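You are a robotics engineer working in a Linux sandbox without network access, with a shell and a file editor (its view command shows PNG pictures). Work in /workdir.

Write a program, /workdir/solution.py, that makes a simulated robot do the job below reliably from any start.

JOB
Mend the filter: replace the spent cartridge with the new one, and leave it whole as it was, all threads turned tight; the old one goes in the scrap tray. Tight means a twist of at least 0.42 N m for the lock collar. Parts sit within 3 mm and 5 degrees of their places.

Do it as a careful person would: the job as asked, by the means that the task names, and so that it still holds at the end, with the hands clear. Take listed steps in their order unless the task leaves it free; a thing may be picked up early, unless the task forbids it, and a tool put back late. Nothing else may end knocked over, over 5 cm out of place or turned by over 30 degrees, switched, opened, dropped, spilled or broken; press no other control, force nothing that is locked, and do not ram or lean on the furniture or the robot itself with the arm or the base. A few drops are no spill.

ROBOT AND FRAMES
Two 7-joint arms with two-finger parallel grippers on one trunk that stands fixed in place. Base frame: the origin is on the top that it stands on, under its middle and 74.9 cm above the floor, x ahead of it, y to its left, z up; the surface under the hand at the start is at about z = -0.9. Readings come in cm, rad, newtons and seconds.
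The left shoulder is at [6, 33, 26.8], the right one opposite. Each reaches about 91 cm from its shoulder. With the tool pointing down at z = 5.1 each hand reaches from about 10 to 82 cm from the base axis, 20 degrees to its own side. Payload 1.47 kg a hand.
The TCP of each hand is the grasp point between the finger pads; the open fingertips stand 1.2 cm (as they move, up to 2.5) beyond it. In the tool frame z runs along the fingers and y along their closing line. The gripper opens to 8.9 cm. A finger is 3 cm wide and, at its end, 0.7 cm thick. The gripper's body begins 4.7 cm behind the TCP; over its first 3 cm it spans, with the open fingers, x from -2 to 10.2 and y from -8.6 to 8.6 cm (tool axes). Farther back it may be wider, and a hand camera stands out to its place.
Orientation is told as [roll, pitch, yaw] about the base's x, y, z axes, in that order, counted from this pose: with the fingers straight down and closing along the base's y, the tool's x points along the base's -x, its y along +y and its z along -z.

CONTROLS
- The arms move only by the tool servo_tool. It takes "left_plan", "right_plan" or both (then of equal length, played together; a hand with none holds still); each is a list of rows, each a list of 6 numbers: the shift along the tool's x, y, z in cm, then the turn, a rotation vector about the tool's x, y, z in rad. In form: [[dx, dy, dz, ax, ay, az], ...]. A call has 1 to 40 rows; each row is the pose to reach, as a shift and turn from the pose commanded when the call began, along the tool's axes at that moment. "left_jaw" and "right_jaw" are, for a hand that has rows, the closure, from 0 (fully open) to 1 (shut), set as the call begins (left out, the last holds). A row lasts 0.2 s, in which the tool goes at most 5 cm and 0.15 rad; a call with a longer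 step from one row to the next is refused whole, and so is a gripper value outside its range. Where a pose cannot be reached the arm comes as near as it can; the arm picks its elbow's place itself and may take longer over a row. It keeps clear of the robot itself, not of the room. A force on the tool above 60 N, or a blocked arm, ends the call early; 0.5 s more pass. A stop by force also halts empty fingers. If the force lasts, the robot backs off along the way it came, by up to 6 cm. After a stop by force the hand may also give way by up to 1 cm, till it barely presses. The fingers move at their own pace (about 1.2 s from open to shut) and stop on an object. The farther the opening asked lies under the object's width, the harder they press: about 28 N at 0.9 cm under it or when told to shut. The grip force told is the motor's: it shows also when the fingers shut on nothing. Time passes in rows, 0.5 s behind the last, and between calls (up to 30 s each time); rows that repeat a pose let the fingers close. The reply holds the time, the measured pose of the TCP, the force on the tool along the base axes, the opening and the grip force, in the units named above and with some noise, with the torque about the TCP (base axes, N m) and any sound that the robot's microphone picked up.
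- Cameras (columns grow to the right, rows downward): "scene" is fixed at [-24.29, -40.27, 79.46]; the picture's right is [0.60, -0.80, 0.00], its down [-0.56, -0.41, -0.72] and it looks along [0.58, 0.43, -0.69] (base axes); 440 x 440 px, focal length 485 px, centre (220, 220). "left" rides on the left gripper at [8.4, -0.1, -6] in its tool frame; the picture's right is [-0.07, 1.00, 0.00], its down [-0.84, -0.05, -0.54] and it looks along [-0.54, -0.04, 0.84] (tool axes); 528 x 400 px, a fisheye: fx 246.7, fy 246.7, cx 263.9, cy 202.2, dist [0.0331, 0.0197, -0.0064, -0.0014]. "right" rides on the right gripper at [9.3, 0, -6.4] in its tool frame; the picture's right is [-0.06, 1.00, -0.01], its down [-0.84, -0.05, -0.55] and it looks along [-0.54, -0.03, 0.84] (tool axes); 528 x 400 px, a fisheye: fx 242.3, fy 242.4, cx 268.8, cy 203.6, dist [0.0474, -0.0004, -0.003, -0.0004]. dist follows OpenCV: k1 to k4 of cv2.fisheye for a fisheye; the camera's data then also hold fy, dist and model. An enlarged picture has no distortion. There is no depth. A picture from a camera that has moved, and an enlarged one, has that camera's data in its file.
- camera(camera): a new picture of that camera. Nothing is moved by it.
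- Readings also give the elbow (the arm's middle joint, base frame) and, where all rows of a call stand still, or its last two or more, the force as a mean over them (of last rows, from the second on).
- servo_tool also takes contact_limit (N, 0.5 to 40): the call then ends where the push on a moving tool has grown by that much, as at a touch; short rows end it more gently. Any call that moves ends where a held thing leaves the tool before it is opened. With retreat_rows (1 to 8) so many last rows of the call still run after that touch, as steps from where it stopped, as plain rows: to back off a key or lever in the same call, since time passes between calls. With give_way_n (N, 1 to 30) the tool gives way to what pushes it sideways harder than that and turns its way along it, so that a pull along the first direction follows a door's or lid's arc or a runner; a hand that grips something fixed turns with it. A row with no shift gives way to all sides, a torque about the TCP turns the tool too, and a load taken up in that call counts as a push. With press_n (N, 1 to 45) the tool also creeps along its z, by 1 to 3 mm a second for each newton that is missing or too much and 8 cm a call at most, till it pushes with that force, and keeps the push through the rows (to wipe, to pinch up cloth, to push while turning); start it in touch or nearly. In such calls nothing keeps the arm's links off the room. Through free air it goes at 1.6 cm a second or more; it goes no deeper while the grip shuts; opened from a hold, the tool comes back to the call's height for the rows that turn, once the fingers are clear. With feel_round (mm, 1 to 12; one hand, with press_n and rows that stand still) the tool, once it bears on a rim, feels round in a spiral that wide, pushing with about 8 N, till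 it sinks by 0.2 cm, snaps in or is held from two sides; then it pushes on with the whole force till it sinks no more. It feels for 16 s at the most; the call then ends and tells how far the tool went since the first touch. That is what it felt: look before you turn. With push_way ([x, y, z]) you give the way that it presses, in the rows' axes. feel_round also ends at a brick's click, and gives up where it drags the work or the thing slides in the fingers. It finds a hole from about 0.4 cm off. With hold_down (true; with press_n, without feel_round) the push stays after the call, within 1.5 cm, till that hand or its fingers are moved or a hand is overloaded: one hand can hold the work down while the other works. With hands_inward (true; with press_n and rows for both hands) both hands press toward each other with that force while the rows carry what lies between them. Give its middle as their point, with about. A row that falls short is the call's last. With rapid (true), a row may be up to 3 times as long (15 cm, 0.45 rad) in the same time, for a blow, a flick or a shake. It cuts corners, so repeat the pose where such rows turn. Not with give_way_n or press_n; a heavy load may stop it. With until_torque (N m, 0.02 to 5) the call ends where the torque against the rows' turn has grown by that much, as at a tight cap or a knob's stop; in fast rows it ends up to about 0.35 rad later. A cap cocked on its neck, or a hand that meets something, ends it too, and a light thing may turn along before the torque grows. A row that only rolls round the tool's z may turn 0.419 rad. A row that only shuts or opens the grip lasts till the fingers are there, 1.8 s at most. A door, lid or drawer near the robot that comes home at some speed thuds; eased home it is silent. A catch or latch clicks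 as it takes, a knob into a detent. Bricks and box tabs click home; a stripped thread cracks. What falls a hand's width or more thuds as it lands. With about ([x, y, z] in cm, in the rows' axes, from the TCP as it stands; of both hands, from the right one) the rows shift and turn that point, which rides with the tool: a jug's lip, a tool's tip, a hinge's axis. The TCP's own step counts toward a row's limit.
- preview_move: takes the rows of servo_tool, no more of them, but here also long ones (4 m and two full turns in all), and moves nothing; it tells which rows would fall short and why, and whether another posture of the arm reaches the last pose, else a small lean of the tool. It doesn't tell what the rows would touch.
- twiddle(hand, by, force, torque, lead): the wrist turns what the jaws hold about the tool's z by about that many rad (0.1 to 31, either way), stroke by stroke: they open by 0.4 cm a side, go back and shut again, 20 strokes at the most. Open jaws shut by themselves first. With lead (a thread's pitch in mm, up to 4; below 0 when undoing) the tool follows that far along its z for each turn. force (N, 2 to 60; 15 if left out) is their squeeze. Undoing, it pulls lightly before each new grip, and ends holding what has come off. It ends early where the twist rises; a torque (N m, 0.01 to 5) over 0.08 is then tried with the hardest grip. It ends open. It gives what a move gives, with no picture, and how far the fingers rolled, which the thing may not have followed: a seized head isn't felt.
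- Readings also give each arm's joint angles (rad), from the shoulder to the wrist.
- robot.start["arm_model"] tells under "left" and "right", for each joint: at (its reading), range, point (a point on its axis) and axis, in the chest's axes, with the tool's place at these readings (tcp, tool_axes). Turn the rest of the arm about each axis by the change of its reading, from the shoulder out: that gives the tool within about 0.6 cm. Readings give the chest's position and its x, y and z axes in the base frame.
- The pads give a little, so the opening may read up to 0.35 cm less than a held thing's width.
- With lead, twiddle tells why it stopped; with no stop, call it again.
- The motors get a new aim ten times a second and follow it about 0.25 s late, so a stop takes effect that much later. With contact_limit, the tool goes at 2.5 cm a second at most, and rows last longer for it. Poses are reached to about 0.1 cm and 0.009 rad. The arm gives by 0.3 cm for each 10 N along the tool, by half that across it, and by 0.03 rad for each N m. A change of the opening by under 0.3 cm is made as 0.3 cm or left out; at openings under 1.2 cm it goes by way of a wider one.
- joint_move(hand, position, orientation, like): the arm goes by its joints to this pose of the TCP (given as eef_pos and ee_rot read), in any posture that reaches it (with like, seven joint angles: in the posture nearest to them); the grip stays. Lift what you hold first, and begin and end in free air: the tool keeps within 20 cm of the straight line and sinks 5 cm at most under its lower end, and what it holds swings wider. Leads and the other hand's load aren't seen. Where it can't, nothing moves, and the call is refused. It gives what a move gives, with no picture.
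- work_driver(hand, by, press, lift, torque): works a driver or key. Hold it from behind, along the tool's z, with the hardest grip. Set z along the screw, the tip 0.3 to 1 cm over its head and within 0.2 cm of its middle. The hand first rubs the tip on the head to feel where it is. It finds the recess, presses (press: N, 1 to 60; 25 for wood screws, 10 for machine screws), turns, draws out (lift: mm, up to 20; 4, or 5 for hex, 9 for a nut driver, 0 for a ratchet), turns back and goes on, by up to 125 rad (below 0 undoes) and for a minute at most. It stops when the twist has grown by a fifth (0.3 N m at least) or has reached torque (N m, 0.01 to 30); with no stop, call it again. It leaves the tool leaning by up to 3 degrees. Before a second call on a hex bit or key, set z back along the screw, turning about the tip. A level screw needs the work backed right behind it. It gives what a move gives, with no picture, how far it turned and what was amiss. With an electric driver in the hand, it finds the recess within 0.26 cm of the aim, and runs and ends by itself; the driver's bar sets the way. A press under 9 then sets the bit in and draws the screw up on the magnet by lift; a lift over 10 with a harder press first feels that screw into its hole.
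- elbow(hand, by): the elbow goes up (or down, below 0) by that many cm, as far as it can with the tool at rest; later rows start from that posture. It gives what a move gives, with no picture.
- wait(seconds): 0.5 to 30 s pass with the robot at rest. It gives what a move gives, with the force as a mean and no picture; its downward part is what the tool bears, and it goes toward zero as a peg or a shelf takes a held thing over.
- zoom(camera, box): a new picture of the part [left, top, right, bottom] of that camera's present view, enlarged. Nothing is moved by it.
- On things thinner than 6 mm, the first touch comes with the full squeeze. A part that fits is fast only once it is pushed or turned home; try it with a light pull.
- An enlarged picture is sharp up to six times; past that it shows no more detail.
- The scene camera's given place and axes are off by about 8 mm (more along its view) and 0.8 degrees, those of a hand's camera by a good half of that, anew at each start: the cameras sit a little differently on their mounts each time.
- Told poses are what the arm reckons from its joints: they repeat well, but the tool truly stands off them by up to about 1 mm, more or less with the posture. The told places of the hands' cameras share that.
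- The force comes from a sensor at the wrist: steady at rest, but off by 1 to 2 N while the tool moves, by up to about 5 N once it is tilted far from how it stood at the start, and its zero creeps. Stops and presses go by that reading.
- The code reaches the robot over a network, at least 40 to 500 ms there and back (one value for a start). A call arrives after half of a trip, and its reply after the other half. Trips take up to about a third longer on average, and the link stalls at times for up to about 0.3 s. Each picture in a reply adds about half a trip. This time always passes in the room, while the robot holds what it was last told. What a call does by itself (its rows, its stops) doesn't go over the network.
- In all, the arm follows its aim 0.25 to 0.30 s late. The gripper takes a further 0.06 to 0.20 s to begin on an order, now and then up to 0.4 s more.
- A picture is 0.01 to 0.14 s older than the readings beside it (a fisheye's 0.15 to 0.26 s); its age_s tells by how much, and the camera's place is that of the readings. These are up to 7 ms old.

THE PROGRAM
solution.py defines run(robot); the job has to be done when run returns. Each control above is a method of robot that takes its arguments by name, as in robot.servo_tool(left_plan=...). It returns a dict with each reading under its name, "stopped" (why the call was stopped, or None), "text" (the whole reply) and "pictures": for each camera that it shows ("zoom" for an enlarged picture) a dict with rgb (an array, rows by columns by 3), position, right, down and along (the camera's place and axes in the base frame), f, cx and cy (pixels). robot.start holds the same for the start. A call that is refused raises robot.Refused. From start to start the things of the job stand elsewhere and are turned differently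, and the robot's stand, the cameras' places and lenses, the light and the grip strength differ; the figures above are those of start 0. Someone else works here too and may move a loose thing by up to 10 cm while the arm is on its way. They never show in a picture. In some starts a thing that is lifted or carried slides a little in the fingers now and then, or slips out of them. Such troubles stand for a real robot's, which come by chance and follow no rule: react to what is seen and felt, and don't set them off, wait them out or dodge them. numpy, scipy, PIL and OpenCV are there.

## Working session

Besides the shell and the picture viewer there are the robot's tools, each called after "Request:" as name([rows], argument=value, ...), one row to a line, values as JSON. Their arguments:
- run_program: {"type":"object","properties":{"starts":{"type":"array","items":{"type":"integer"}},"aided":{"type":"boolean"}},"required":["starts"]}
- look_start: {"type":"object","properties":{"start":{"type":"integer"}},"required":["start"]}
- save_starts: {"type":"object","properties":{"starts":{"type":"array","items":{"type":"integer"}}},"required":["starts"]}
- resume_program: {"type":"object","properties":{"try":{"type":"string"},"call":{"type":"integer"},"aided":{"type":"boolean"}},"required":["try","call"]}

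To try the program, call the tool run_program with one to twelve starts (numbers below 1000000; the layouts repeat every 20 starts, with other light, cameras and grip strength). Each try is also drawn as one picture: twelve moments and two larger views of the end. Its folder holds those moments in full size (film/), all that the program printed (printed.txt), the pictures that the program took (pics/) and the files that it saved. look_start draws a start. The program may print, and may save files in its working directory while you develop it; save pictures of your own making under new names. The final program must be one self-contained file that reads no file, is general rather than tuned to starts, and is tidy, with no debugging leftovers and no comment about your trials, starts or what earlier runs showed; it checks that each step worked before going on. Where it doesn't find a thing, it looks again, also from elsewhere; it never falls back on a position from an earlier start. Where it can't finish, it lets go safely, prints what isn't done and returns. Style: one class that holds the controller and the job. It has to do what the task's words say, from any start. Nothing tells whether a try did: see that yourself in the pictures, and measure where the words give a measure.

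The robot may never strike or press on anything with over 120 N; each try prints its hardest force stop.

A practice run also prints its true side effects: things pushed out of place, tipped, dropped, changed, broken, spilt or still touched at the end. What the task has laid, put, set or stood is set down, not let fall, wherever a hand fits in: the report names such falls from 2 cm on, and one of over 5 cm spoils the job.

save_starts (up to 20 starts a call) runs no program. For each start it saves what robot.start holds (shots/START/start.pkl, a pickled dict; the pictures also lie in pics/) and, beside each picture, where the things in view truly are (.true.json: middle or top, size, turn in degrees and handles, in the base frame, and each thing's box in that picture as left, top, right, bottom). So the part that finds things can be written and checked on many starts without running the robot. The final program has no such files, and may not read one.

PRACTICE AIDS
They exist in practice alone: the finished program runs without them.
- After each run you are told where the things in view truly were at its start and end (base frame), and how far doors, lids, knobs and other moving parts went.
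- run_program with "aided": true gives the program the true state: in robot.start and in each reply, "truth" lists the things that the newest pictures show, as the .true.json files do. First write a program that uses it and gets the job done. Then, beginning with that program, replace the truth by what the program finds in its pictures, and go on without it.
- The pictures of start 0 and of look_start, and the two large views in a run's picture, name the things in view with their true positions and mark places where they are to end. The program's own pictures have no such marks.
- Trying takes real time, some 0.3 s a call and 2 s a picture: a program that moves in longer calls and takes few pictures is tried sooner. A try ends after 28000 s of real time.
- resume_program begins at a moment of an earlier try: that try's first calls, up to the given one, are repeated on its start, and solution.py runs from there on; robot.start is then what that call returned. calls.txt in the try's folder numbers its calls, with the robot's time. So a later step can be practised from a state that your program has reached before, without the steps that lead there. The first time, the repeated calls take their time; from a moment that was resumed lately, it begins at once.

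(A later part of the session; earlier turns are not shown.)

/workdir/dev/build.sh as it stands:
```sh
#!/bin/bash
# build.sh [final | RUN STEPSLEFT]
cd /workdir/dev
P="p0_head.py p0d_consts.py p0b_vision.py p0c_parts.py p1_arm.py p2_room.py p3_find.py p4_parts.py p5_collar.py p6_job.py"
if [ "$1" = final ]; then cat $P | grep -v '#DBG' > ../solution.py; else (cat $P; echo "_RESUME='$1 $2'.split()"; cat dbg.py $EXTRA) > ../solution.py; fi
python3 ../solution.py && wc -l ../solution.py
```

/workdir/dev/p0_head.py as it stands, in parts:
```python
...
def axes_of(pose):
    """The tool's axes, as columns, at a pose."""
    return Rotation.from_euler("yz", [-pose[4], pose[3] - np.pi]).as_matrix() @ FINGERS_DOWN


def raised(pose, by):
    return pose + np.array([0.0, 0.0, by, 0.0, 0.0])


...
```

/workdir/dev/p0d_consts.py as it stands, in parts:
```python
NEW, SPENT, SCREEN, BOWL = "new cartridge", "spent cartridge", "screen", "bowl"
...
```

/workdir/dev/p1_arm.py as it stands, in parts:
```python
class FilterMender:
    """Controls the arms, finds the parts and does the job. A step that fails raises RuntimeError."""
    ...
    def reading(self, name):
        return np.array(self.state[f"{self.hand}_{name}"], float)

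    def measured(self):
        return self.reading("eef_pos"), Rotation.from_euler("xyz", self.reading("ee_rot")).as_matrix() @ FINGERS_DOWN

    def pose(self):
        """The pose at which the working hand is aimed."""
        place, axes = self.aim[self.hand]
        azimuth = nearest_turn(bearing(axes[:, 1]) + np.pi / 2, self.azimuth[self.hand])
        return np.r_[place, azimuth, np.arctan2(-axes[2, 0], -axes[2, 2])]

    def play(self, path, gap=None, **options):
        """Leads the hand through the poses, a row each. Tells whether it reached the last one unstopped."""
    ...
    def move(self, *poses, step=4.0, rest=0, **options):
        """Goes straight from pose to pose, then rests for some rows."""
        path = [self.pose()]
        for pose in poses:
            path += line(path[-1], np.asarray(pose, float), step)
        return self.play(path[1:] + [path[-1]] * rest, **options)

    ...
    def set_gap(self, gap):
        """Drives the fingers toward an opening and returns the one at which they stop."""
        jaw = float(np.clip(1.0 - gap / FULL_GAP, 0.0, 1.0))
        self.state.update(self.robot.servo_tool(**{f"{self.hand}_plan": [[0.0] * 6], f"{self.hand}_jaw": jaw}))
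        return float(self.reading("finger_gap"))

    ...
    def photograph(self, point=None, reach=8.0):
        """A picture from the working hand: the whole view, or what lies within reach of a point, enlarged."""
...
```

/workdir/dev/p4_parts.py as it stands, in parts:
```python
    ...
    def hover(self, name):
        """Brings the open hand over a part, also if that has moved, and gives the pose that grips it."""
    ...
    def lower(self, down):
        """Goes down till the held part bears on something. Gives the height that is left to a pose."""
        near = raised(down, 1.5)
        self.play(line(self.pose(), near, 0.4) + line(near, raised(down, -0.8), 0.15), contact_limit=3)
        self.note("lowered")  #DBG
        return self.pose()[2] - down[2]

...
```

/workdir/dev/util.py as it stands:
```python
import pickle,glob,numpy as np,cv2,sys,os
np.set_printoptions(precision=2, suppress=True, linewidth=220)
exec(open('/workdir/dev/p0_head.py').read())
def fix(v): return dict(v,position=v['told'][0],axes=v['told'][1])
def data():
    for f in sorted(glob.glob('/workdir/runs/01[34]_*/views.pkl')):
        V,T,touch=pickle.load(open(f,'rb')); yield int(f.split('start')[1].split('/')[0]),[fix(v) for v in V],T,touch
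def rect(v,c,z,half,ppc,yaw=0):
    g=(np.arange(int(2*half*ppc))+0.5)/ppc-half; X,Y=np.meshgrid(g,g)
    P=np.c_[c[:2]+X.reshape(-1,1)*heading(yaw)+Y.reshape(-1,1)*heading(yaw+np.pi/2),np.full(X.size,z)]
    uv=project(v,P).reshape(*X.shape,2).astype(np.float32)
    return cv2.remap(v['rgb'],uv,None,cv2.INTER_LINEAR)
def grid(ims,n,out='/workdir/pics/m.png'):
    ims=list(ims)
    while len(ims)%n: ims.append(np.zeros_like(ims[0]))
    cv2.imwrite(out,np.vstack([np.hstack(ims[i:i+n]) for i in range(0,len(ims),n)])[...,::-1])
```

```bash
cd /workdir; cat dev/x1.py; cat dev/sum.py; cat dev/u2.py; cat dev/ed.py
```

```text
def _mend(self):
    self.resume([0]*11)
    def T(tag): self.photograph(np.r_[self.axis,8.0]); t=self.robot.T['new cartridge']; print(tag,self.measured()[0],self.reading('force'),self.reading('ft_torque'),t['centre'],t['tilt'],t['foot_top_z'])
    top=self.height(12.8); print(self.axis,self.height(4.0),top)
    p=self.pose(); p[:3]=[*self.axis,top+FINGERTIP+0.6]; self.move(p)
    for f in (8,16,30):
        self.play([self.pose()]*10,press_n=f); T(f'press {f} {self.measured()[0][2]-top-FINGERTIP:.2f}')
    self.move(raised(self.pose(),2))
    g=self.hover(NEW); self.move(g,step=1)
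    for off in ((0,0),(0.12,0),(-0.12,0),(0,0.12),(0,-0.12)):
        o=np.r_[off,0,0,0]
        self.set_gap(5); self.move(g); self.set_gap(2.5); T(f'grip {off}')
        for k in (0.3,0.6,1.0):
            self.move(raised(g,k)+o*0,step=0.15); T(f' up {k}')
        self.move(raised(g,2)); self.move(raised(g,2)+o)
        self.move(raised(g,-0.5)+o,step=0.15,contact_limit=3); T(' down')
        self.play([self.pose()]*15,press_n=10,give_way_n=1); T(' press')
FilterMender.mend=_mend
import sys,glob,re,numpy as np
def nums(s): return [float(x) for x in re.findall(r'-?\d+\.?\d*(?:e-?\d+)?',s)]
for d in sorted(glob.glob(f'/workdir/runs/{sys.argv[1]}*'),key=lambda d:int(d.split('start')[1])):
    L=open(d+'/log.txt').read().split('\n'); out=[]; rel=0; fits=[]; tops=[]; pulls=[]
    for l in L:
        b=l.split(']',1)[-1].strip(); n=l.split(' ')[0][1:]
        if b.startswith('sweep'): out.append(b)
        if b.startswith('short') and 'TOUCH' not in b and not any('pressed' in x for x in L[L.index(l)+1:L.index(l)+2]): out.append(f'\n     {n} '+b[:230])
        if 'REL (' in b:
            r=nums(b.split('REL')[1])
            if max(abs(x) for x in r[:3])>0.3 or r[3]>2: out.append(f'\n     {n} {b.split()[0]} REL {r}')
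        if b.startswith('tight'): out.append(b.split('[')[0])
        if b.startswith('top'): tops.append(nums(b)[0])
        if b.startswith('pull'): pulls.append(nums(b)[0])
        if b.startswith('fit'): fits.append(nums(b)[1])
        if b.startswith(('TEXT','LOST','Traceback','!')): out.append(f'\n     {n} '+b[:200])
    print(d.split('/')[-1],'elb',sum('elbow' in l for l in L),'pull',len(pulls),min(pulls[:-1],default=0),pulls[-1:],'tops',tops,'fits',fits[3:],*out)
import pickle,glob,numpy as np,cv2,sys,os,json
np.set_printoptions(precision=2, suppress=True, linewidth=220)
exec(''.join(open('/workdir/dev/'+f).read() for f in "p0_head.py p0d_consts.py p0b_vision.py p0c_parts.py p1_arm.py p2_room.py p3_find.py p4_parts.py p5_collar.py p6_job.py".split()))
def views(run):
    V=pickle.load(open(f'/workdir/runs/{run}/views.pkl','rb'))
    F=[(f,json.load(open(f))) for f in sorted(glob.glob(f'/workdir/runs/{run}/pics/*[tm].json'),key=lambda f:int(os.path.basename(f).split('_')[0])) if '/000_' not in f]
    for v in V:
        while np.abs(F[0][1]['position']-v['told'][0]).max()>0.02 or abs(F[0][1]['f']-v['f'])>1: F.pop(0)
        v['run']=run; v['file']=F.pop(0)[0][:-4]+'png'
    return V
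def load(v):
    f=v['file']
    return corrected(dict(v,rgb=cv2.imread(f)[...,::-1].copy()),v['err'])
def grid(ims,n,out='/workdir/pics/m.png',size=300):
    ims=[np.dstack([np.nan_to_num(i,nan=.5)*255]*3).clip(0,255).astype(np.uint8) if i.ndim==2 else i for i in ims]
    ims=[cv2.resize(np.pad(i,((0,max(0,i.shape[1]-i.shape[0])),(0,0),(0,0))),(size,size),interpolation=cv2.INTER_AREA) for i in ims]
    while len(ims)%n: ims.append(np.zeros_like(ims[0]))
    cv2.imwrite(out,np.vstack([np.hstack(ims[i:i+n]) for i in range(0,len(ims),n)])[...,::-1])
def mender(v):
    m=FilterMender.__new__(FilterMender); m.hand='right'; m.collar_offset=np.zeros(2); m.parts=dict(v['parts']); m.leaflet=v['leaflet']; m.tray=v.get('tray'); m.held=v['held']; m.hold=v['hold']
    p=v['plate']; m.set_plate(p); m.parts=dict(v['parts']); m.log=lambda *a:None; m.views=[]; m.state={'right_finger_gap':v['gap']}
    return m
def ed(f,*pairs):
    p='/workdir/dev/'+f; s=open(p).read()
    for a,b in zip(pairs[::2],pairs[1::2]):
        assert s.count(a)==1,(f,s.count(a),a)
        s=s.replace(a,b)
    open(p,'w').write(s)
def block(f,start,end,new):
    p='/workdir/dev/'+f; s=open(p).read(); i=s.index(start); j=s.index(end,i+1) if end else len(s)
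    open(p,'w').write(s[:i]+new+s[j:])
```

```bash
cd /workdir && grep -n "== 5" runs/018_start53/log.txt; awk '/== 6/,/== 1 /' runs/018_start53/log.txt | cut -c1-240 | head -120
```

```text
61:[136 273] == 5 put the spent cartridge in the scrap tray call 135
[119 249] == 6 take the screen off call 118
[125 258]    gripped [31.39  1.46 12.58] F [0.2 0.5 0.2] gap 2.75 24.7 REL (array([ 0.02,  0.05, -0.02]), 0)
[126 260]       T sediment screen [31.4, 1.4, 11.9] tilt 0 [10.5, 13.4]
[127 260]    lifted [31.38  1.47 13.66] F [-0.1 -0.2 -0.3] gap 2.75 25.0 REL (array([0.03, 0.06, 0.06]), 0)
[128 262]       T sediment screen [31.4, 1.4, 15.2] tilt 0 [13.8, 16.7]
[129 262]    carry [31.4   1.44 16.95] F [ 0.1  0.4 -0.3] gap 2.75 24.7 REL (array([0.  , 0.03, 0.05]), 0)
[130 266]       T sediment screen [44.9, -4.5, 3.5] tilt 0 [2.1, 5.0]
[131 266]    carried [44.87 -4.45  5.21] F [0.1 0.3 0.1] gap 2.75 25.2 REL (array([0.04, 0.05, 0.01]), 0)
[132 270]       T sediment screen [44.9, -4.5, 1.1] tilt 0 [-0.4, 2.5]
[132 270]   short [44.9  -4.53  1.93  0.03  0.  ] [44.92 -4.48  2.75  0.04 -0.  ] stopped in row 16 (right hand): TOUCH
[133 270]    lowered [44.92 -4.48  2.75] F [0.1 0.5 0.5] gap 2.75 24.8 REL (array([-0.01,  0.01, -0.05]), 0)
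[133 270]   left 0.02
[136 273] == 5 put the spent cartridge in the scrap tray call 135
[142 283]    gripped [31.44  1.42  9.84] F [ 0.  -2.1  0.6] gap 3.51 24.2 REL (array([ 0.02,  0.02, -0.01]), 0)
[143 285]       T spent cartridge [31.2, 1.4, 7.9] tilt 1 [3.6, 12.1]
[143 285]   short [31.38  1.47 10.82  0.04  0.  ] [31.31  1.37 10.02  0.03  0.  ] None
[144 285]    lifted [31.31  1.37 10.02] F [  2.8   3.1 -14.9] gap 3.51 24.1 REL (array([-0.06,  0.06, -0.03]), 1)
[145 287]       T spent cartridge [31.4, 1.6, 11.4] tilt 1 [7.1, 15.7]
[145 287]   short [31.38  1.47 12.71  0.04  0.  ] [31.46  1.64 13.57  0.03 -0.  ] None
[146 287]    carry [31.46  1.64 13.57] F [-0.1  0.4 -0.8] gap 3.51 24.3 REL (array([-0.01,  0.05,  0.02]), 1)
[147 290]       T spent cartridge [31.3, 24.2, 13.0] tilt 2 [8.7, 17.3]
[148 290]    carried [31.34 24.25 15.15] F [ 0.   0.2 -0.9] gap 3.51 24.0 REL (array([-0.01,  0.05,  0.  ]), 2)
[149 290]   tray {'middle': array([31.8 , 24.24]), 'turn': np.float64(0.11784672580401254), 'half': array([5.87, 6.78]), 'top': np.float64(2.78597137089923)}
[150 290]    carry [31.34 24.25 15.15] F [ 0.   0.2 -0.9] gap 3.51 24.0 REL (array([-0.01,  0.05,  0.  ]), 2)
[151 293]       T spent cartridge [31.8, 24.1, 8.6] tilt 2 [4.3, 12.9]
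[152 293]    carried [31.79 24.16 10.75] F [ 0.1  0.3 -0.7] gap 3.51 24.5 REL (array([0.04, 0.06, 0.  ]), 2)
[153 298]       T spent cartridge [31.8, 24.2, 4.3] tilt 2 [0.0, 8.5]
[153 298]   short [31.83 24.24  5.48  0.1   0.  ] [31.87 24.21  6.41  0.1  -0.  ] stopped in row 20 (right hand): TOUCH
[154 298]    lowered [31.87 24.21  6.41] F [0.3 0.3 0.4] gap 3.51 24.0 REL (array([-0.03, -0.01, -0.04]), 2)
[154 298]   left 0.13
[155 300]       T spent cartridge [31.8, 24.2, 4.2] tilt 0 [0.0, 8.4]
[157 302] == 4 put the new cartridge in call 156
[159 306]   fit new cartridge 34 0.24 [ 30.11 -14.16  -0.41] [0.   0.   0.97]
[163 313]    gripped [ 30.05 -14.18   5.92] F [0.2 0.2 0.3] gap 3.51 25.3 REL (array([-0.01,  0.01,  0.03]), 0)
[164 315]       T new cartridge [30.1, -14.2, 4.9] tilt 0 [0.7, 9.1]
[165 315]    lifted [ 30.08 -14.15   6.98] F [ 0.   0.4 -0.7] gap 3.51 25.2 REL (array([-0.04,  0.04, -0.01]), 0)
[166 317]       T new cartridge [30.1, -14.2, 6.2] tilt 0 [2.0, 10.5]
[167 317]    carry [ 30.04 -14.19   8.29] F [ 0.1  0.3 -0.6] gap 3.51 25.5 REL (array([-0.01,  0.01,  0.  ]), 0)
[168 320]       T new cartridge [31.3, 1.5, 10.6] tilt 0 [6.3, 14.8]
[169 320]    carried [31.27  1.51 12.64] F [ 0.   0.3 -0.6] gap 3.51 24.9 REL (array([-0.04,  0.01, -0.05]), 0)
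[170 324]       T new cartridge [31.3, 1.4, 8.6] tilt 0 [4.3, 12.8]
[170 324]   short [31.29  1.46  8.98  0.04  0.  ] [31.29  1.44 10.63  0.04 -0.  ] stopped in row 11 (right hand): TOUCH
[171 324]    lowered [31.29  1.44 10.63] F [0.1 0.1 0.4] gap 3.51 24.8 REL (array([-0.06,  0.04, -0.06]), 0)
[171 324]   left 0.85
[172 328]   pressed [ 0.04 -0.    0.83 -0.    0.  ]
[173 346]       T new cartridge [31.3, 1.6, 8.0] tilt 2 [3.7, 12.3]
[173 346]   short [31.33  1.46 10.61  0.03  0.  ] [31.3   1.6  10.02  0.04  0.01] None
[173 346]   pressed [0.01 0.14 0.24 0.   0.01]
[174 346]    seated [31.3   1.6  10.02] F [-8.1 -4.7  9.8] gap 3.51 24.6 REL (array([-0.04, -0.07, -0.07]), 2)
[180 356]   short [31.38  1.47 11.39  0.04  0.  ] [31.61  1.51 14.7   0.04 -0.01] stopped in row 10 (right hand): TOUCH
[181 357]   top 0.31
[181 357] == 3 put the screen back call 180
[183 361]   fit screen 42 0.36 [44.98 -4.67 -0.41] [0.   0.   0.97]
[186 366]       T sediment screen [44.9, -4.7, 1.1] tilt 0 [-0.4, 2.5]
[187 366]    gripped [44.94 -4.69  2.74] F [0.  0.3 0.1] gap 2.75 25.2 REL (array([-0.08,  0.01, -0.07]), 0)
[188 368]       T sediment screen [44.9, -4.7, 2.1] tilt 0 [0.7, 3.6]
[189 368]    lifted [44.95 -4.67  3.81] F [-0.1  0.3  0. ] gap 2.75 25.1 REL (array([-0.09,  0.03,  0.  ]), 0)
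[190 370]       T sediment screen [44.9, -4.7, 3.5] tilt 0 [2.0, 4.9]
[191 370]    carry [44.93 -4.71  5.13] F [-0.1  0.2 -0.2] gap 2.75 25.3 REL (array([-0.07, -0.01,  0.02]), 0)
[192 374]       T sediment screen [31.3, 1.4, 15.2] tilt 0 [13.8, 16.7]
[193 374]    carried [31.33  1.43 16.89] F [ 0.1  0.2 -0.3] gap 2.75 24.9 REL (array([-0.08,  0.03, -0.02]), 0)
[194 376]       T new cartridge [31.3, 1.5, 7.9] tilt 1 [3.7, 12.2]
[194 376]       T sediment screen [31.3, 1.4, 13.4] tilt 0 [12.0, 14.9]
[194 376]   short [31.33  1.46 11.79  0.04  0.  ] [31.3   1.45 15.12  0.03  0.  ] stopped in row 7 (right hand): TOUCH
[195 376]    lowered [31.3   1.45 15.12] F [ 0.1  0.3 -0.2] gap 2.75 25.1 REL (array([-0.04, -0.06, -0.09]), 0)
[195 376]   left 2.53
[196 382]       T sediment screen [31.4, 1.5, 11.1] tilt 0 [9.7, 12.6]
[196 382]   short [31.3   1.45 15.12  0.03  0.  ] [31.38  1.53 12.81  0.03 -0.  ] None
[196 382]   pressed [ 0.05  0.07  0.22 -0.   -0.  ]
[197 382]    seated [31.38  1.53 12.81] F [-0.4 -0.4  5.6] gap 2.75 24.6 REL (array([-0.03,  0.03,  0.  ]), 0)
[203 392]   short [31.38  1.47 11.78  0.04  0.  ] [31.34  1.4  15.03  0.03 -0.  ] stopped in row 10 (right hand): TOUCH
[204 393]   top 0.25
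[204 393] == 2 put the bowl back call 203
[206 396]   fit bowl 50 0.2 [17.97 -4.62 -0.41] [0.   0.   0.97]
[210 403]    gripped [18.01 -4.62  7.08] F [0.1 0.6 0.2] gap 4.24 23.0 REL (array([-0.07, -0.  ,  0.01]), 0)
[211 405]       T filter bowl [17.9, -4.7, 5.6] tilt 0 [0.7, 10.5]
[212 405]    lifted [17.98 -4.64  8.13] F [ 0.2  0.2 -0.7] gap 4.24 23.5 REL (array([-0.04,  0.08, -0.04]), 0)
[213 406]       T filter bowl [17.9, -4.7, 6.9] tilt 0 [2.0, 11.8]
[213 406]       T lock collar [18.0, -4.6, 1.9] tilt 0 [0.9, 2.9]
[214 406]    carry [17.97 -4.66  9.47] F [ 0.2  0.1 -0.7] gap 4.24 23.1 REL (array([-0.03, -0.04, -0.  ]), 0)
[215 411]       T filter bowl [31.3, 1.5, 19.7] tilt 0 [14.8, 24.6]
[215 411]       T lock collar [31.4, 1.6, 14.7] tilt 0 [13.7, 15.6]
[216 411]    carried [31.44  1.52 22.25] F [ 0.2  0.2 -0.5] gap 4.24 23.3 REL (array([-0.1 ,  0.02, -0.02]), 0)
[217 418]       T filter bowl [31.3, 1.5, 9.6] tilt 1 [4.6, 14.5]
[217 418]       T lock collar [31.4, 1.4, 5.4] tilt 0 [4.4, 6.4]
[217 418]   short [31.4   1.47 11.3   0.04  0.  ] [31.42  1.49 12.21  0.04 -0.  ] stopped in row 34 (right hand): TOUCH
[218 418]    lowered [31.42  1.49 12.21] F [0.2 0.2 0.2] gap 4.24 23.7 REL (array([-0.09,  0.01,  0.04]), 1)
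[218 418]   left 0.11
[219 424]       T filter bowl [31.4, 1.4, 9.5] tilt 0 [4.6, 14.4]
[219 424]   pressed [ 0.1  -0.01  0.09 -0.    0.01]
[220 424]    seated [31.5   1.46 12.19] F [0.7 0.6 6.2] gap 4.24 24.0 REL (array([-0.05,  0.09,  0.12]), 0)
[226 434]   short [31.38  1.47 13.9   0.04  0.  ] [31.27  1.44 16.89  0.04  0.01] stopped in row 12 (right hand): TOUCH
[227 435]   top -0.01
[227 435] == 1 screw the lock collar tight call 226
```

```bash
cd /workdir && for d in runs/01[5-8]*; do echo -n "$(basename $d) "; awk '/== 5/,/== 3 /' $d/log.txt | grep -E "lifted|left|pressed|seated|top " | sed -E 's/^\[[0-9 ]+\] +//; s/gap.*//; s/(lifted|seated) \[[^]]*\]/\1/' | tr '\n' ' ' | tr -s ' ' | cut -c1-250; echo; done
```

```text
015_start40 
015_start41 
015_start42 
015_start45 
016_start40 
016_start41 
016_start42 
016_start45 
017_start41 lifted F [ 0.5 0.2 -0.5] left 0.12 lifted F [ 0.3 0.2 -0.6] left 0.6 pressed [-0.03 0.06 0.03 -0. 0. ] seated F [-0.1 1.7 3.7] top -0.03 

017_start42 
017_start43 lifted F [ 0. 0.3 -0.2] left 0.1 lifted F [ 0.1 0. -0.1] left 0.87 pressed [ 0.06 -0.05 -0.02 0. 0. ] seated F [-0.1 -0.5 5.9] top 0.02 

017_start44 
017_start46 lifted F [ 0. 0.3 -0.5] left 0.2 lifted F [ 0. 0.1 -0.4] left 0.83 pressed [-0.03 0.03 -0.02 -0. -0. ] seated F [-1. 0. 5.1] top -0.02 

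017_start47 lifted F [ 0.6 0.6 -0.9] left 0.11 lifted F [ 0.7 0.8 -0.6] left 0.81 pressed [ 0.02 -0.01 0.37 -0. -0. ] pressed [ 0.18 -0.05 -0. 0.06 0.02] seated F [-7.9 -2.1 9.3] top -0.01 

017_start48 lifted F [ 0.3 -0.5 -0.5] left 0.16 lifted F [ 0.3 -0.3 -0.4] left 0.9 pressed [-0.1 -0.15 0.16 0. 0. ] seated F [-0.3 -0.2 4.1] top 0.16 

017_start49 lifted F [ 0.4 -0.6 -1.8] left 0.05 lifted F [ 0. 0. -2.4] left 0.03 pressed [-0.01 -0.02 0.03 0. -0. ] seated F [-0.9 0.6 5.6] top -0.03 

017_start50 lifted F [-0.2 -0.2 -1.5] left 0.18 lifted F [-0.3 0.2 -1.4] left 0.0 pressed [ 0.05 0.01 0. -0. -0. ] seated F [ 0.1 -1.1 5.2] top 0.01 

017_start51 lifted F [-0.7 -0.4 -2.1] left 0.12 lifted F [-0.6 -0.8 -1.9] left 0.01 pressed [ 0.04 0.02 0.02 -0. 0. ] seated F [-0.5 -1.1 5.7] top -0.01 

018_start42 
018_start44 lifted F [-0.1 0. -0.8] left 0.13 lifted F [ 0. 0. -0.8] left -0.04 pressed [ 0.09 0.13 -0.02 -0. 0. ] seated F [-0.6 -0.9 5.9] top -0.01 

018_start52 lifted F [-0.2 -0.2 -0.8] left 0.1 lifted F [ 0. -0.5 -0.9] left 0.01 pressed [-0.01 0.03 0.01 -0. -0. ] seated F [-0.3 -1. 5.6] top -0.0 

018_start53 lifted F [ 2.8 3.1 -14.9] left 0.13 lifted F [ 0. 0.4 -0.7] left 0.85 pressed [ 0.04 -0. 0.83 -0. 0. ] pressed [0.01 0.14 0.24 0. 0.01] seated F [-8.1 -4.7 9.8] top 0.31 

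018_start54 lifted F [ 0.3 -0.4 -1.5] left 0.02 lifted F [ 0.2 -0.5 -1.4] left 0.02 pressed [ 0.08 -0.04 0.02 -0. -0. ] seated F [ 0.5 -1.8 6. ] top 0.01 

018_start55 
018_start56 lifted F [-0.6 -0.4 0.2] left 0.11 lifted F [-0.5 -0.6 0.3] left -0.02 pressed [ 0.03 0.01 -0.02 -0. 0. ] seated F [-1.7 -0.1 6.4] top 0.01 

018_start57 lifted F [ 0. -0.2 -0.2] left 0.05 lifted F [ 0.5 0. -0.7] left 0.82 pressed [-0.04 -0.06 0.47 0. -0. ] pressed [ 0.06 -0.1 -0. 0. 0. ] seated F [0.3 0.4 0.6] top 0.04 

018_start58 lifted F [-0.6 0.1 -1.7] left 0.06 lifted F [-0.4 0.1 -1.6] left 0.91 pressed [ 0.02 -0.05 0.01 0. -0. ] seated F [-1.5 1. 3.7] top -0.01 

018_start59 lifted F [ 0.4 0. -1.9] left 0.1 lifted F [ 0.6 -0.2 -1.9] left -0.0 pressed [ 0. 0.04 -0. -0. -0. ] seated F [-0.6 0.2 5.6] top -0.01 

018_start68 lifted F [-0.3 0.1 -1.2] left 0.12 lifted F [-0.1 -0.1 -1.6] left 0.01 pressed [-0.01 -0.03 -0. 0. -0. ] seated F [-0.8 -0.8 5.2] top -0.03 

018_start70 lifted F [-0.2 0.3 -0.7] left 0.15 lifted F [-0.3 0.8 -0.4] left -0.04 pressed [ 0.01 -0.02 -0.04 0. -0. ] seated F [0.4 1.4 4.6] top 0.01 
awk: fatal: cannot open file `runs/015_start40/log.txt' for reading: No such file or directory
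awk: fatal: cannot open file `runs/015_start41/log.txt' for reading: No such file or directory
awk: fatal: cannot open file `runs/015_start42/log.txt' for reading: No such file or directory
awk: fatal: cannot open file `runs/015_start45/log.txt' for reading: No such file or directory
```

```bash
cd /workdir && cat > dev/x2.py <<'E'
def _mend(self):
    self.resume([0]*11)
    def T(tag,pic=False):
        t=None
        if pic: self.photograph(np.r_[self.axis,8.0]); t=self.robot.T['spent cartridge']; t=(t['centre'],t['tilt'],t['foot_top_z'])
        print(tag,self.measured()[0]-g[:3],self.reading('force'),self.reading('ft_torque'),t or '')
    g=self.hover(SPENT); self.move(g,step=1,rest=2); T('open'); self.set_gap(2.5); T('grip',1)
    for k in (0.1,0.2,0.3,0.5,0.7,0.9,1.1,1.3,1.5,1.8,1.3,1.1,1.0,0.9,0.8,0.7,0.6,0.4,0.2,0,-0.2,-0.4,-0.6,-0.8):
        self.play([raised(g,k)]); self.aim['right']=(raised(g,k)[:3],axes_of(g)); T(f'{k}',k in(1.8,-0.8))
    for k in (0,0.5,1,1.5,2):
        self.play([raised(g,k)]); self.aim['right']=(raised(g,k)[:3],axes_of(g))
    self.lower(g); T('low',1)
    for f in (6,15,25):
        self.play([self.pose()]*15,press_n=f,give_way_n=1); T(f'press {f}',1)
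    self.play([self.pose()]*3); T('rest',1)
    self.set_gap(6); T('open',1)
FilterMender.mend=_mend
E
EXTRA=x2.py dev/build.sh 018_start53 5
```

```text
1039 ../solution.py
```

Request:
resume_program(try="018_start53", call=135, aided=true)

```text
start 53: the program ran to its end; ended at 331 s after 48 calls; force stops 0; side effects: the hand isn't clear of sf spent; picture: runs/020_start53/film.png
truly, at the start (base frame, cm): new cartridge middle [30.1, -14.1, 3.8], turned -160.0 degrees; filter bowl middle [31.4, 1.4, 9.5], turned -95.0 degrees; lock collar middle [31.4, 1.4, 4.5], turned -95.0 degrees; scrap top [31.6, 24.2, 0.0], turned -84.0 degrees; scrap tray middle [31.6, 24.2, 1.0], turned -84.0 degrees; leaflet middle [66.9, 7.2, 12.2], turned -88.0 degrees
truly, at the end (base frame, cm): new cartridge middle [30.1, -14.1, 3.8], turned -160.0 degrees; sediment screen middle [44.9, -4.5, 1.1], turned -95.0 degrees; filter bowl middle [17.9, -4.5, 4.5], turned -125.0 degrees; lock collar middle [18.0, -4.6, 0.6], turned -36.0 degrees; spent cartridge middle [31.3, 1.4, 7.7], turned -96.0 degrees; scrap top [31.6, 24.2, 0.0], turned -84.0 degrees; scrap tray middle [31.6, 24.2, 1.0], turned -84.0 degrees; leaflet middle [66.9, 7.2, 12.2], turned -88.0 degrees
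open [0.06 0.   0.04] [-0.1  0.3  0.1] [-0.04 -0.01  0.01] 
grip [ 0.05 -0.06  0.05] [ 0.2 -1.5  0. ] [-0.07 -0.01 -0.01] ([31.4, 1.4, 7.7], 0, [3.5, 11.9])
0.1 [ 0.04 -0.05  0.05] [ 2.2 -1.   0. ] [-0.07 -0.03 -0.02] 
0.2 [ 0.04 -0.05  0.05] [ 2.9  0.  -2. ] [-0.11 -0.06 -0.02] 
0.3 [ 0.03 -0.06  0.05] [ 3.5  0.9 -4.2] [-0.06 -0.11 -0.04] 
0.5 [ 0.02 -0.05  0.06] [ 3.4  0.9 -7.6] [ 0.   -0.18 -0.02] 
0.7 [ 0.   -0.08  0.1 ] [  3.6   2.  -10.6] [ 0.02 -0.19 -0.01] 
0.9 [-0.05 -0.11  0.17] [  2.9   2.8 -11.5] [ 0.07 -0.15  0.01] 
1.1 [-0.05 -0.12  0.64] [ -0.7  -1.1 -10.6] [-0.14  0.09  0.  ] 
1.3 [-0.01 -0.04  1.22] [ 0.1  0.3 -0.8] [-0.05  0.02  0.  ] 
1.5 [0.04 0.05 1.48] [ 0.1  0.3 -0.7] [-0.04  0.04  0.01] 
1.8 [ 0.   -0.01  1.78] [ 0.   0.2 -0.8] [-0.05  0.01  0.02] ([31.3, 1.5, 9.5], 1, [5.2, 13.8])
1.3 [ 0.01 -0.01  1.35] [ 0.1  0.3 -0.7] [-0.04  0.03  0.  ] 
1.1 [0.01 0.01 1.11] [ 0.2  0.3 -0.8] [-0.05  0.04  0.  ] 
1.0 [0.   0.01 0.97] [ 0.1  0.4 -0.8] [-0.06  0.03  0.01] 
0.9 [0.   0.01 0.96] [ 0.1  0.4 -0.9] [-0.07  0.02  0.01] 
0.8 [0.04 0.02 0.92] [0.6 0.6 0.8] [-0.07  0.03  0.01] 
0.7 [0.04 0.02 0.92] [-0.1 -0.3  2.6] [0.   0.03 0.01] 
0.6 [0.05 0.02 0.92] [-0.6 -1.2  4.9] [-0.08  0.08  0.01] 
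0.4 [0.05 0.02 0.91] [-2.  -3.1  9.3] [-0.09  0.12  0.01] 
0.2 [0.07 0.02 0.91] [-3.1 -5.  13.7] [-0.16  0.2   0.02] 
0 [0.07 0.03 0.91] [-3.3 -7.5 17.9] [-0.27  0.18  0.03] 
-0.2 [0.08 0.02 0.9 ] [-5.9 -8.6 22.4] [-0.3   0.23  0.01] 
-0.4 [0.09 0.03 0.51] [-3.1 -7.2 18.4] [-0.36  0.22  0.01] 
-0.6 [0.1  0.03 0.5 ] [-3.3 -7.4 21.5] [-0.41  0.19  0.06] 
-0.8 [0.17 0.06 0.37] [-2.9 -8.  23.1] [-0.41  0.16  0.06] ([31.5, 1.5, 8.1], 2, [3.8, 12.4])
low [-0.02 -0.02  0.88] [-0.1 -0.3 -0.3] [-0.06  0.    0.01] ([31.3, 1.4, 8.5], 2, [4.2, 12.8])
press 6 [-0.02 -0.04  0.86] [-0.3 -0.8  5.7] [-0.11  0.03  0.02] ([31.3, 1.4, 8.5], 2, [4.2, 12.8])
press 15 [-0.06 -0.07  0.81] [ 0.5  0.5 13.8] [ 0.01 -0.04  0.01] ([31.3, 1.4, 8.5], 3, [4.1, 12.8])
press 25 [-0.07  0.01  0.08] [ 0.7  0.4 23.4] [-0.03  0.06  0.01] ([31.3, 1.4, 7.7], 2, [3.4, 12.0])
rest [-0.03 -0.03  0.05] [ 0.7  0.3 24.2] [-0.11  0.11  0.05] ([31.3, 1.4, 7.7], 1, [3.5, 12.0])
open [-0.04 -0.04  0.04] [0.2 0.3 0.1] [-0.04  0.03  0.01] ([31.3, 1.4, 7.7], 1, [3.5, 12.0])
```

```bash
cd /workdir; cat dev/kin.py dev/t6.py; grep -E "sweep|short|pull" runs/018_start42/log.txt runs/018_start55/log.txt runs/016_start42/log.txt| cut -c1-260 | head -30; tail -3 runs/018_start55/calls.txt | cut -c1-600
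```

```text
exec(open('/workdir/dev/util.py').read())
M=pickle.load(open(sorted(glob.glob('/workdir/shots/*/start.pkl'))[0],'rb'))['arm_model']['right']
def fk(q):
    R=np.eye(3); t=np.zeros(3); pts=[]; ax=[]
    for i in range(7):
        p=np.array(M['point'][i]); a=np.array(M['axis'][i]); a=a/np.linalg.norm(a)
        pts.append(R@p+t+[0,0,26.8]); ax.append(R@a)
        Q=Rotation.from_rotvec(a*(q[i]-M['at'][i])).as_matrix()
        t=R@(p-Q@p)+t; R=R@Q
    return R@M['tcp']+t+[0,0,26.8], R@np.array(M['tool_axes']).T, np.array(pts), np.array(ax)
def jac(q):
    p,R,P,A=fk(q); return np.r_[np.cross(A,p-P).T/25,A.T]
def ik(pose,q,up=True):
    for it in range(200):
        p,R,P,A=fk(q); J=jac(q); e=np.r_[(pose[:3]-p)/25,Rotation.from_matrix(axes_of(pose)@R.T).as_rotvec()]
        g=np.r_[np.cross(A[:3],P[3]-P[:3])[:,2],0,0,0,0]/30*up
        Ji=np.linalg.pinv(J); d=Ji@e+0.5*(g-Ji@J@g); q=q+d/max(1,np.abs(d).max()/0.1)
        if np.abs(d).max()<1e-3: break
    return q
exec(open('/workdir/dev/util.py').read()); exec(open('/workdir/dev/u2.py').read())
cal=pickle.load(open('/workdir/dev/cal.pkl','rb'))
for s,V,T,touch in data():
    p,e=cal[s]; n=np.array(T['new cartridge']['centre'][:2])
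    m=mender(dict(parts={},leaflet=find_leaflet(V[:3]),tray=find_tray(V[:3],p[2]),held=None,hold=None,plate=p,gap=8.9)); m.set_plate(p)
    m.parts[NEW]=(np.r_[n,p[2]],UP*p[4])
    a,b=m.sweep(),m.sweep([NEW]); f=m.free_place(b); m.parts[NEW]=(np.r_[f,p[2]],UP*p[4]); c=m.sweep()
    print(s,[np.degrees(x[[0,-1]]).round() if len(x) else None for x in (a,b,c)],len(a),len(b),len(c),f)
runs/018_start42/log.txt:[29 44]   short [22.8  -4.04 12.76 -1.05  0.  ] [22.8  -3.99 15.86 -1.06  0.  ] stopped in row 12 (right hand): TOUCH
runs/018_start42/log.txt:[32 50] sweep [-89.   8.]
runs/018_start42/log.txt:[34 55]   short [22.82 -5.28  4.47 -1.56  0.83] [22.82 -7.52 17.37 -1.55  0.83] None
runs/018_start55/log.txt:[30 44]   short [26.87 -9.62 14.12 -1.26  0.  ] [26.9  -9.63 17.09 -1.26 -0.  ] stopped in row 12 (right hand): TOUCH
runs/018_start55/log.txt:[47 69]   short [ 40.39 -33.63   5.15  -0.47   0.  ] [ 40.44 -33.65   5.98  -0.47  -0.  ] stopped in row 16 (right hand): TOUCH
runs/018_start55/log.txt:[51 72] sweep [-95.   2.]
runs/018_start55/log.txt:[53 78]   short [ 26.76 -10.84   5.1   -1.66   0.83] [ 26.53 -13.04  16.14  -1.66   0.83] None
runs/016_start42/log.txt:[24 38]   short [22.84 -4.06 12.86 -1.06  0.  ] [22.89 -4.   15.84 -1.06  0.  ] stopped in row 13 (right hand): the force on the tool changed by as much as was asked; the commanded pose now lies on the row's line, as far along as 
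runs/016_start42/log.txt:[40 62]   short [34.86  7.91  4.47 -0.99  0.  ] [34.86  7.86  5.21 -0.99 -0.  ] stopped in row 16 (right hand): the force on the tool changed by as much as was asked; the commanded pose now lies on the row's line, as far along as 
runs/016_start42/log.txt:[44 66] sweep [-82.95  -2.74]
runs/016_start42/log.txt:[49 82]   pull 14.1 0.06 [22.96 -4.05] [  4.1  -2.4 -13.3]
runs/016_start42/log.txt:[55 94]   pull 13.0 0.12 [23.04 -4.04] [  0.6  -6.1 -10.9]
runs/016_start42/log.txt:[61 107]   pull 12.2 0.05 [23.07 -4.03] [ -0.2  -6.1 -10.7]
runs/016_start42/log.txt:[67 119]   pull 12.6 0.12 [23.04 -4.04] [-0.2 -6.2 -9.8]
runs/016_start42/log.txt:[73 132]   pull 12.5 0.1 [23.09 -4.03] [  0.3  -5.9 -10.6]
runs/016_start42/log.txt:[79 144]   pull 14.6 0.05 [23.07 -4.03] [  0.3  -6.  -14.8]
runs/016_start42/log.txt:[85 157]   pull 15.5 0.09 [23.09 -4.03] [  0.5  -6.1 -15.6]
runs/016_start42/log.txt:[91 170]   pull 14.0 0.08 [23.07 -4.03] [  0.2  -5.7 -14.1]
runs/016_start42/log.txt:[97 182]   pull 11.5 0.08 [23.13 -4.03] [ -1.8  -4.6 -11.8]
runs/016_start42/log.txt:[103 195]   pull 11.7 0.0 [23.1  -4.03] [ -1.7  -5.  -12.2]
runs/016_start42/log.txt:[109 208]   pull 7.9 0.17 [23.06 -4.03] [-1.9 -6.7 -6.1]
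runs/016_start42/log.txt:[115 220]   pull 10.2 0.15 [23.08 -4.03] [-1.6 -2.6 -9.8]
runs/016_start42/log.txt:[121 232]   pull 10.9 0.17 [23.06 -4.03] [ 0.3 -5.9 -7.3]
runs/016_start42/log.txt:[127 245]   short [24.33 -4.09  5.85 -0.05  0.83] [24.17 -4.16  5.11 -0.05  0.83] None
runs/016_start42/log.txt:[127 245]   pull 11.3 -0.29 [23.11 -4.03] [ -1.4  -0.2 -16. ]
runs/016_start42/log.txt:[130 251]   short [23.26 -5.25  5.38 -1.45  0.83] [23.44 -5.17  6.08 -1.44  0.83] None
runs/016_start42/log.txt:[133 258]   pull 9.5 0.32 [22.97 -4.05] [-1.8 -3.8 -1.2]
runs/016_start42/log.txt:[139 271]   pull 3.0 0.4 [23.06 -4.04] [ 0.7 -3.5 -1.3]
runs/016_start42/log.txt:[155 296]   short [ 27.56 -19.04   5.6    0.12   0.  ] [ 27.58 -19.04   6.36   0.12  -0.  ] stopped in row 16 (right hand): the force on the tool changed by as much as was asked; the commanded pose now lies on the row's line, as far al
runs/016_start42/log.txt:[172 320]   short [27.5  19.96  1.45  0.13  0.  ] [27.58 19.94  2.08  0.13  0.  ] stopped in row 18 (right hand): the force on the tool changed by as much as was asked; the commanded pose now lies on the row's line, as far along as 
52 78.4 s servo_tool
53 79.8 s servo_tool
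54 80.0 s camera
```

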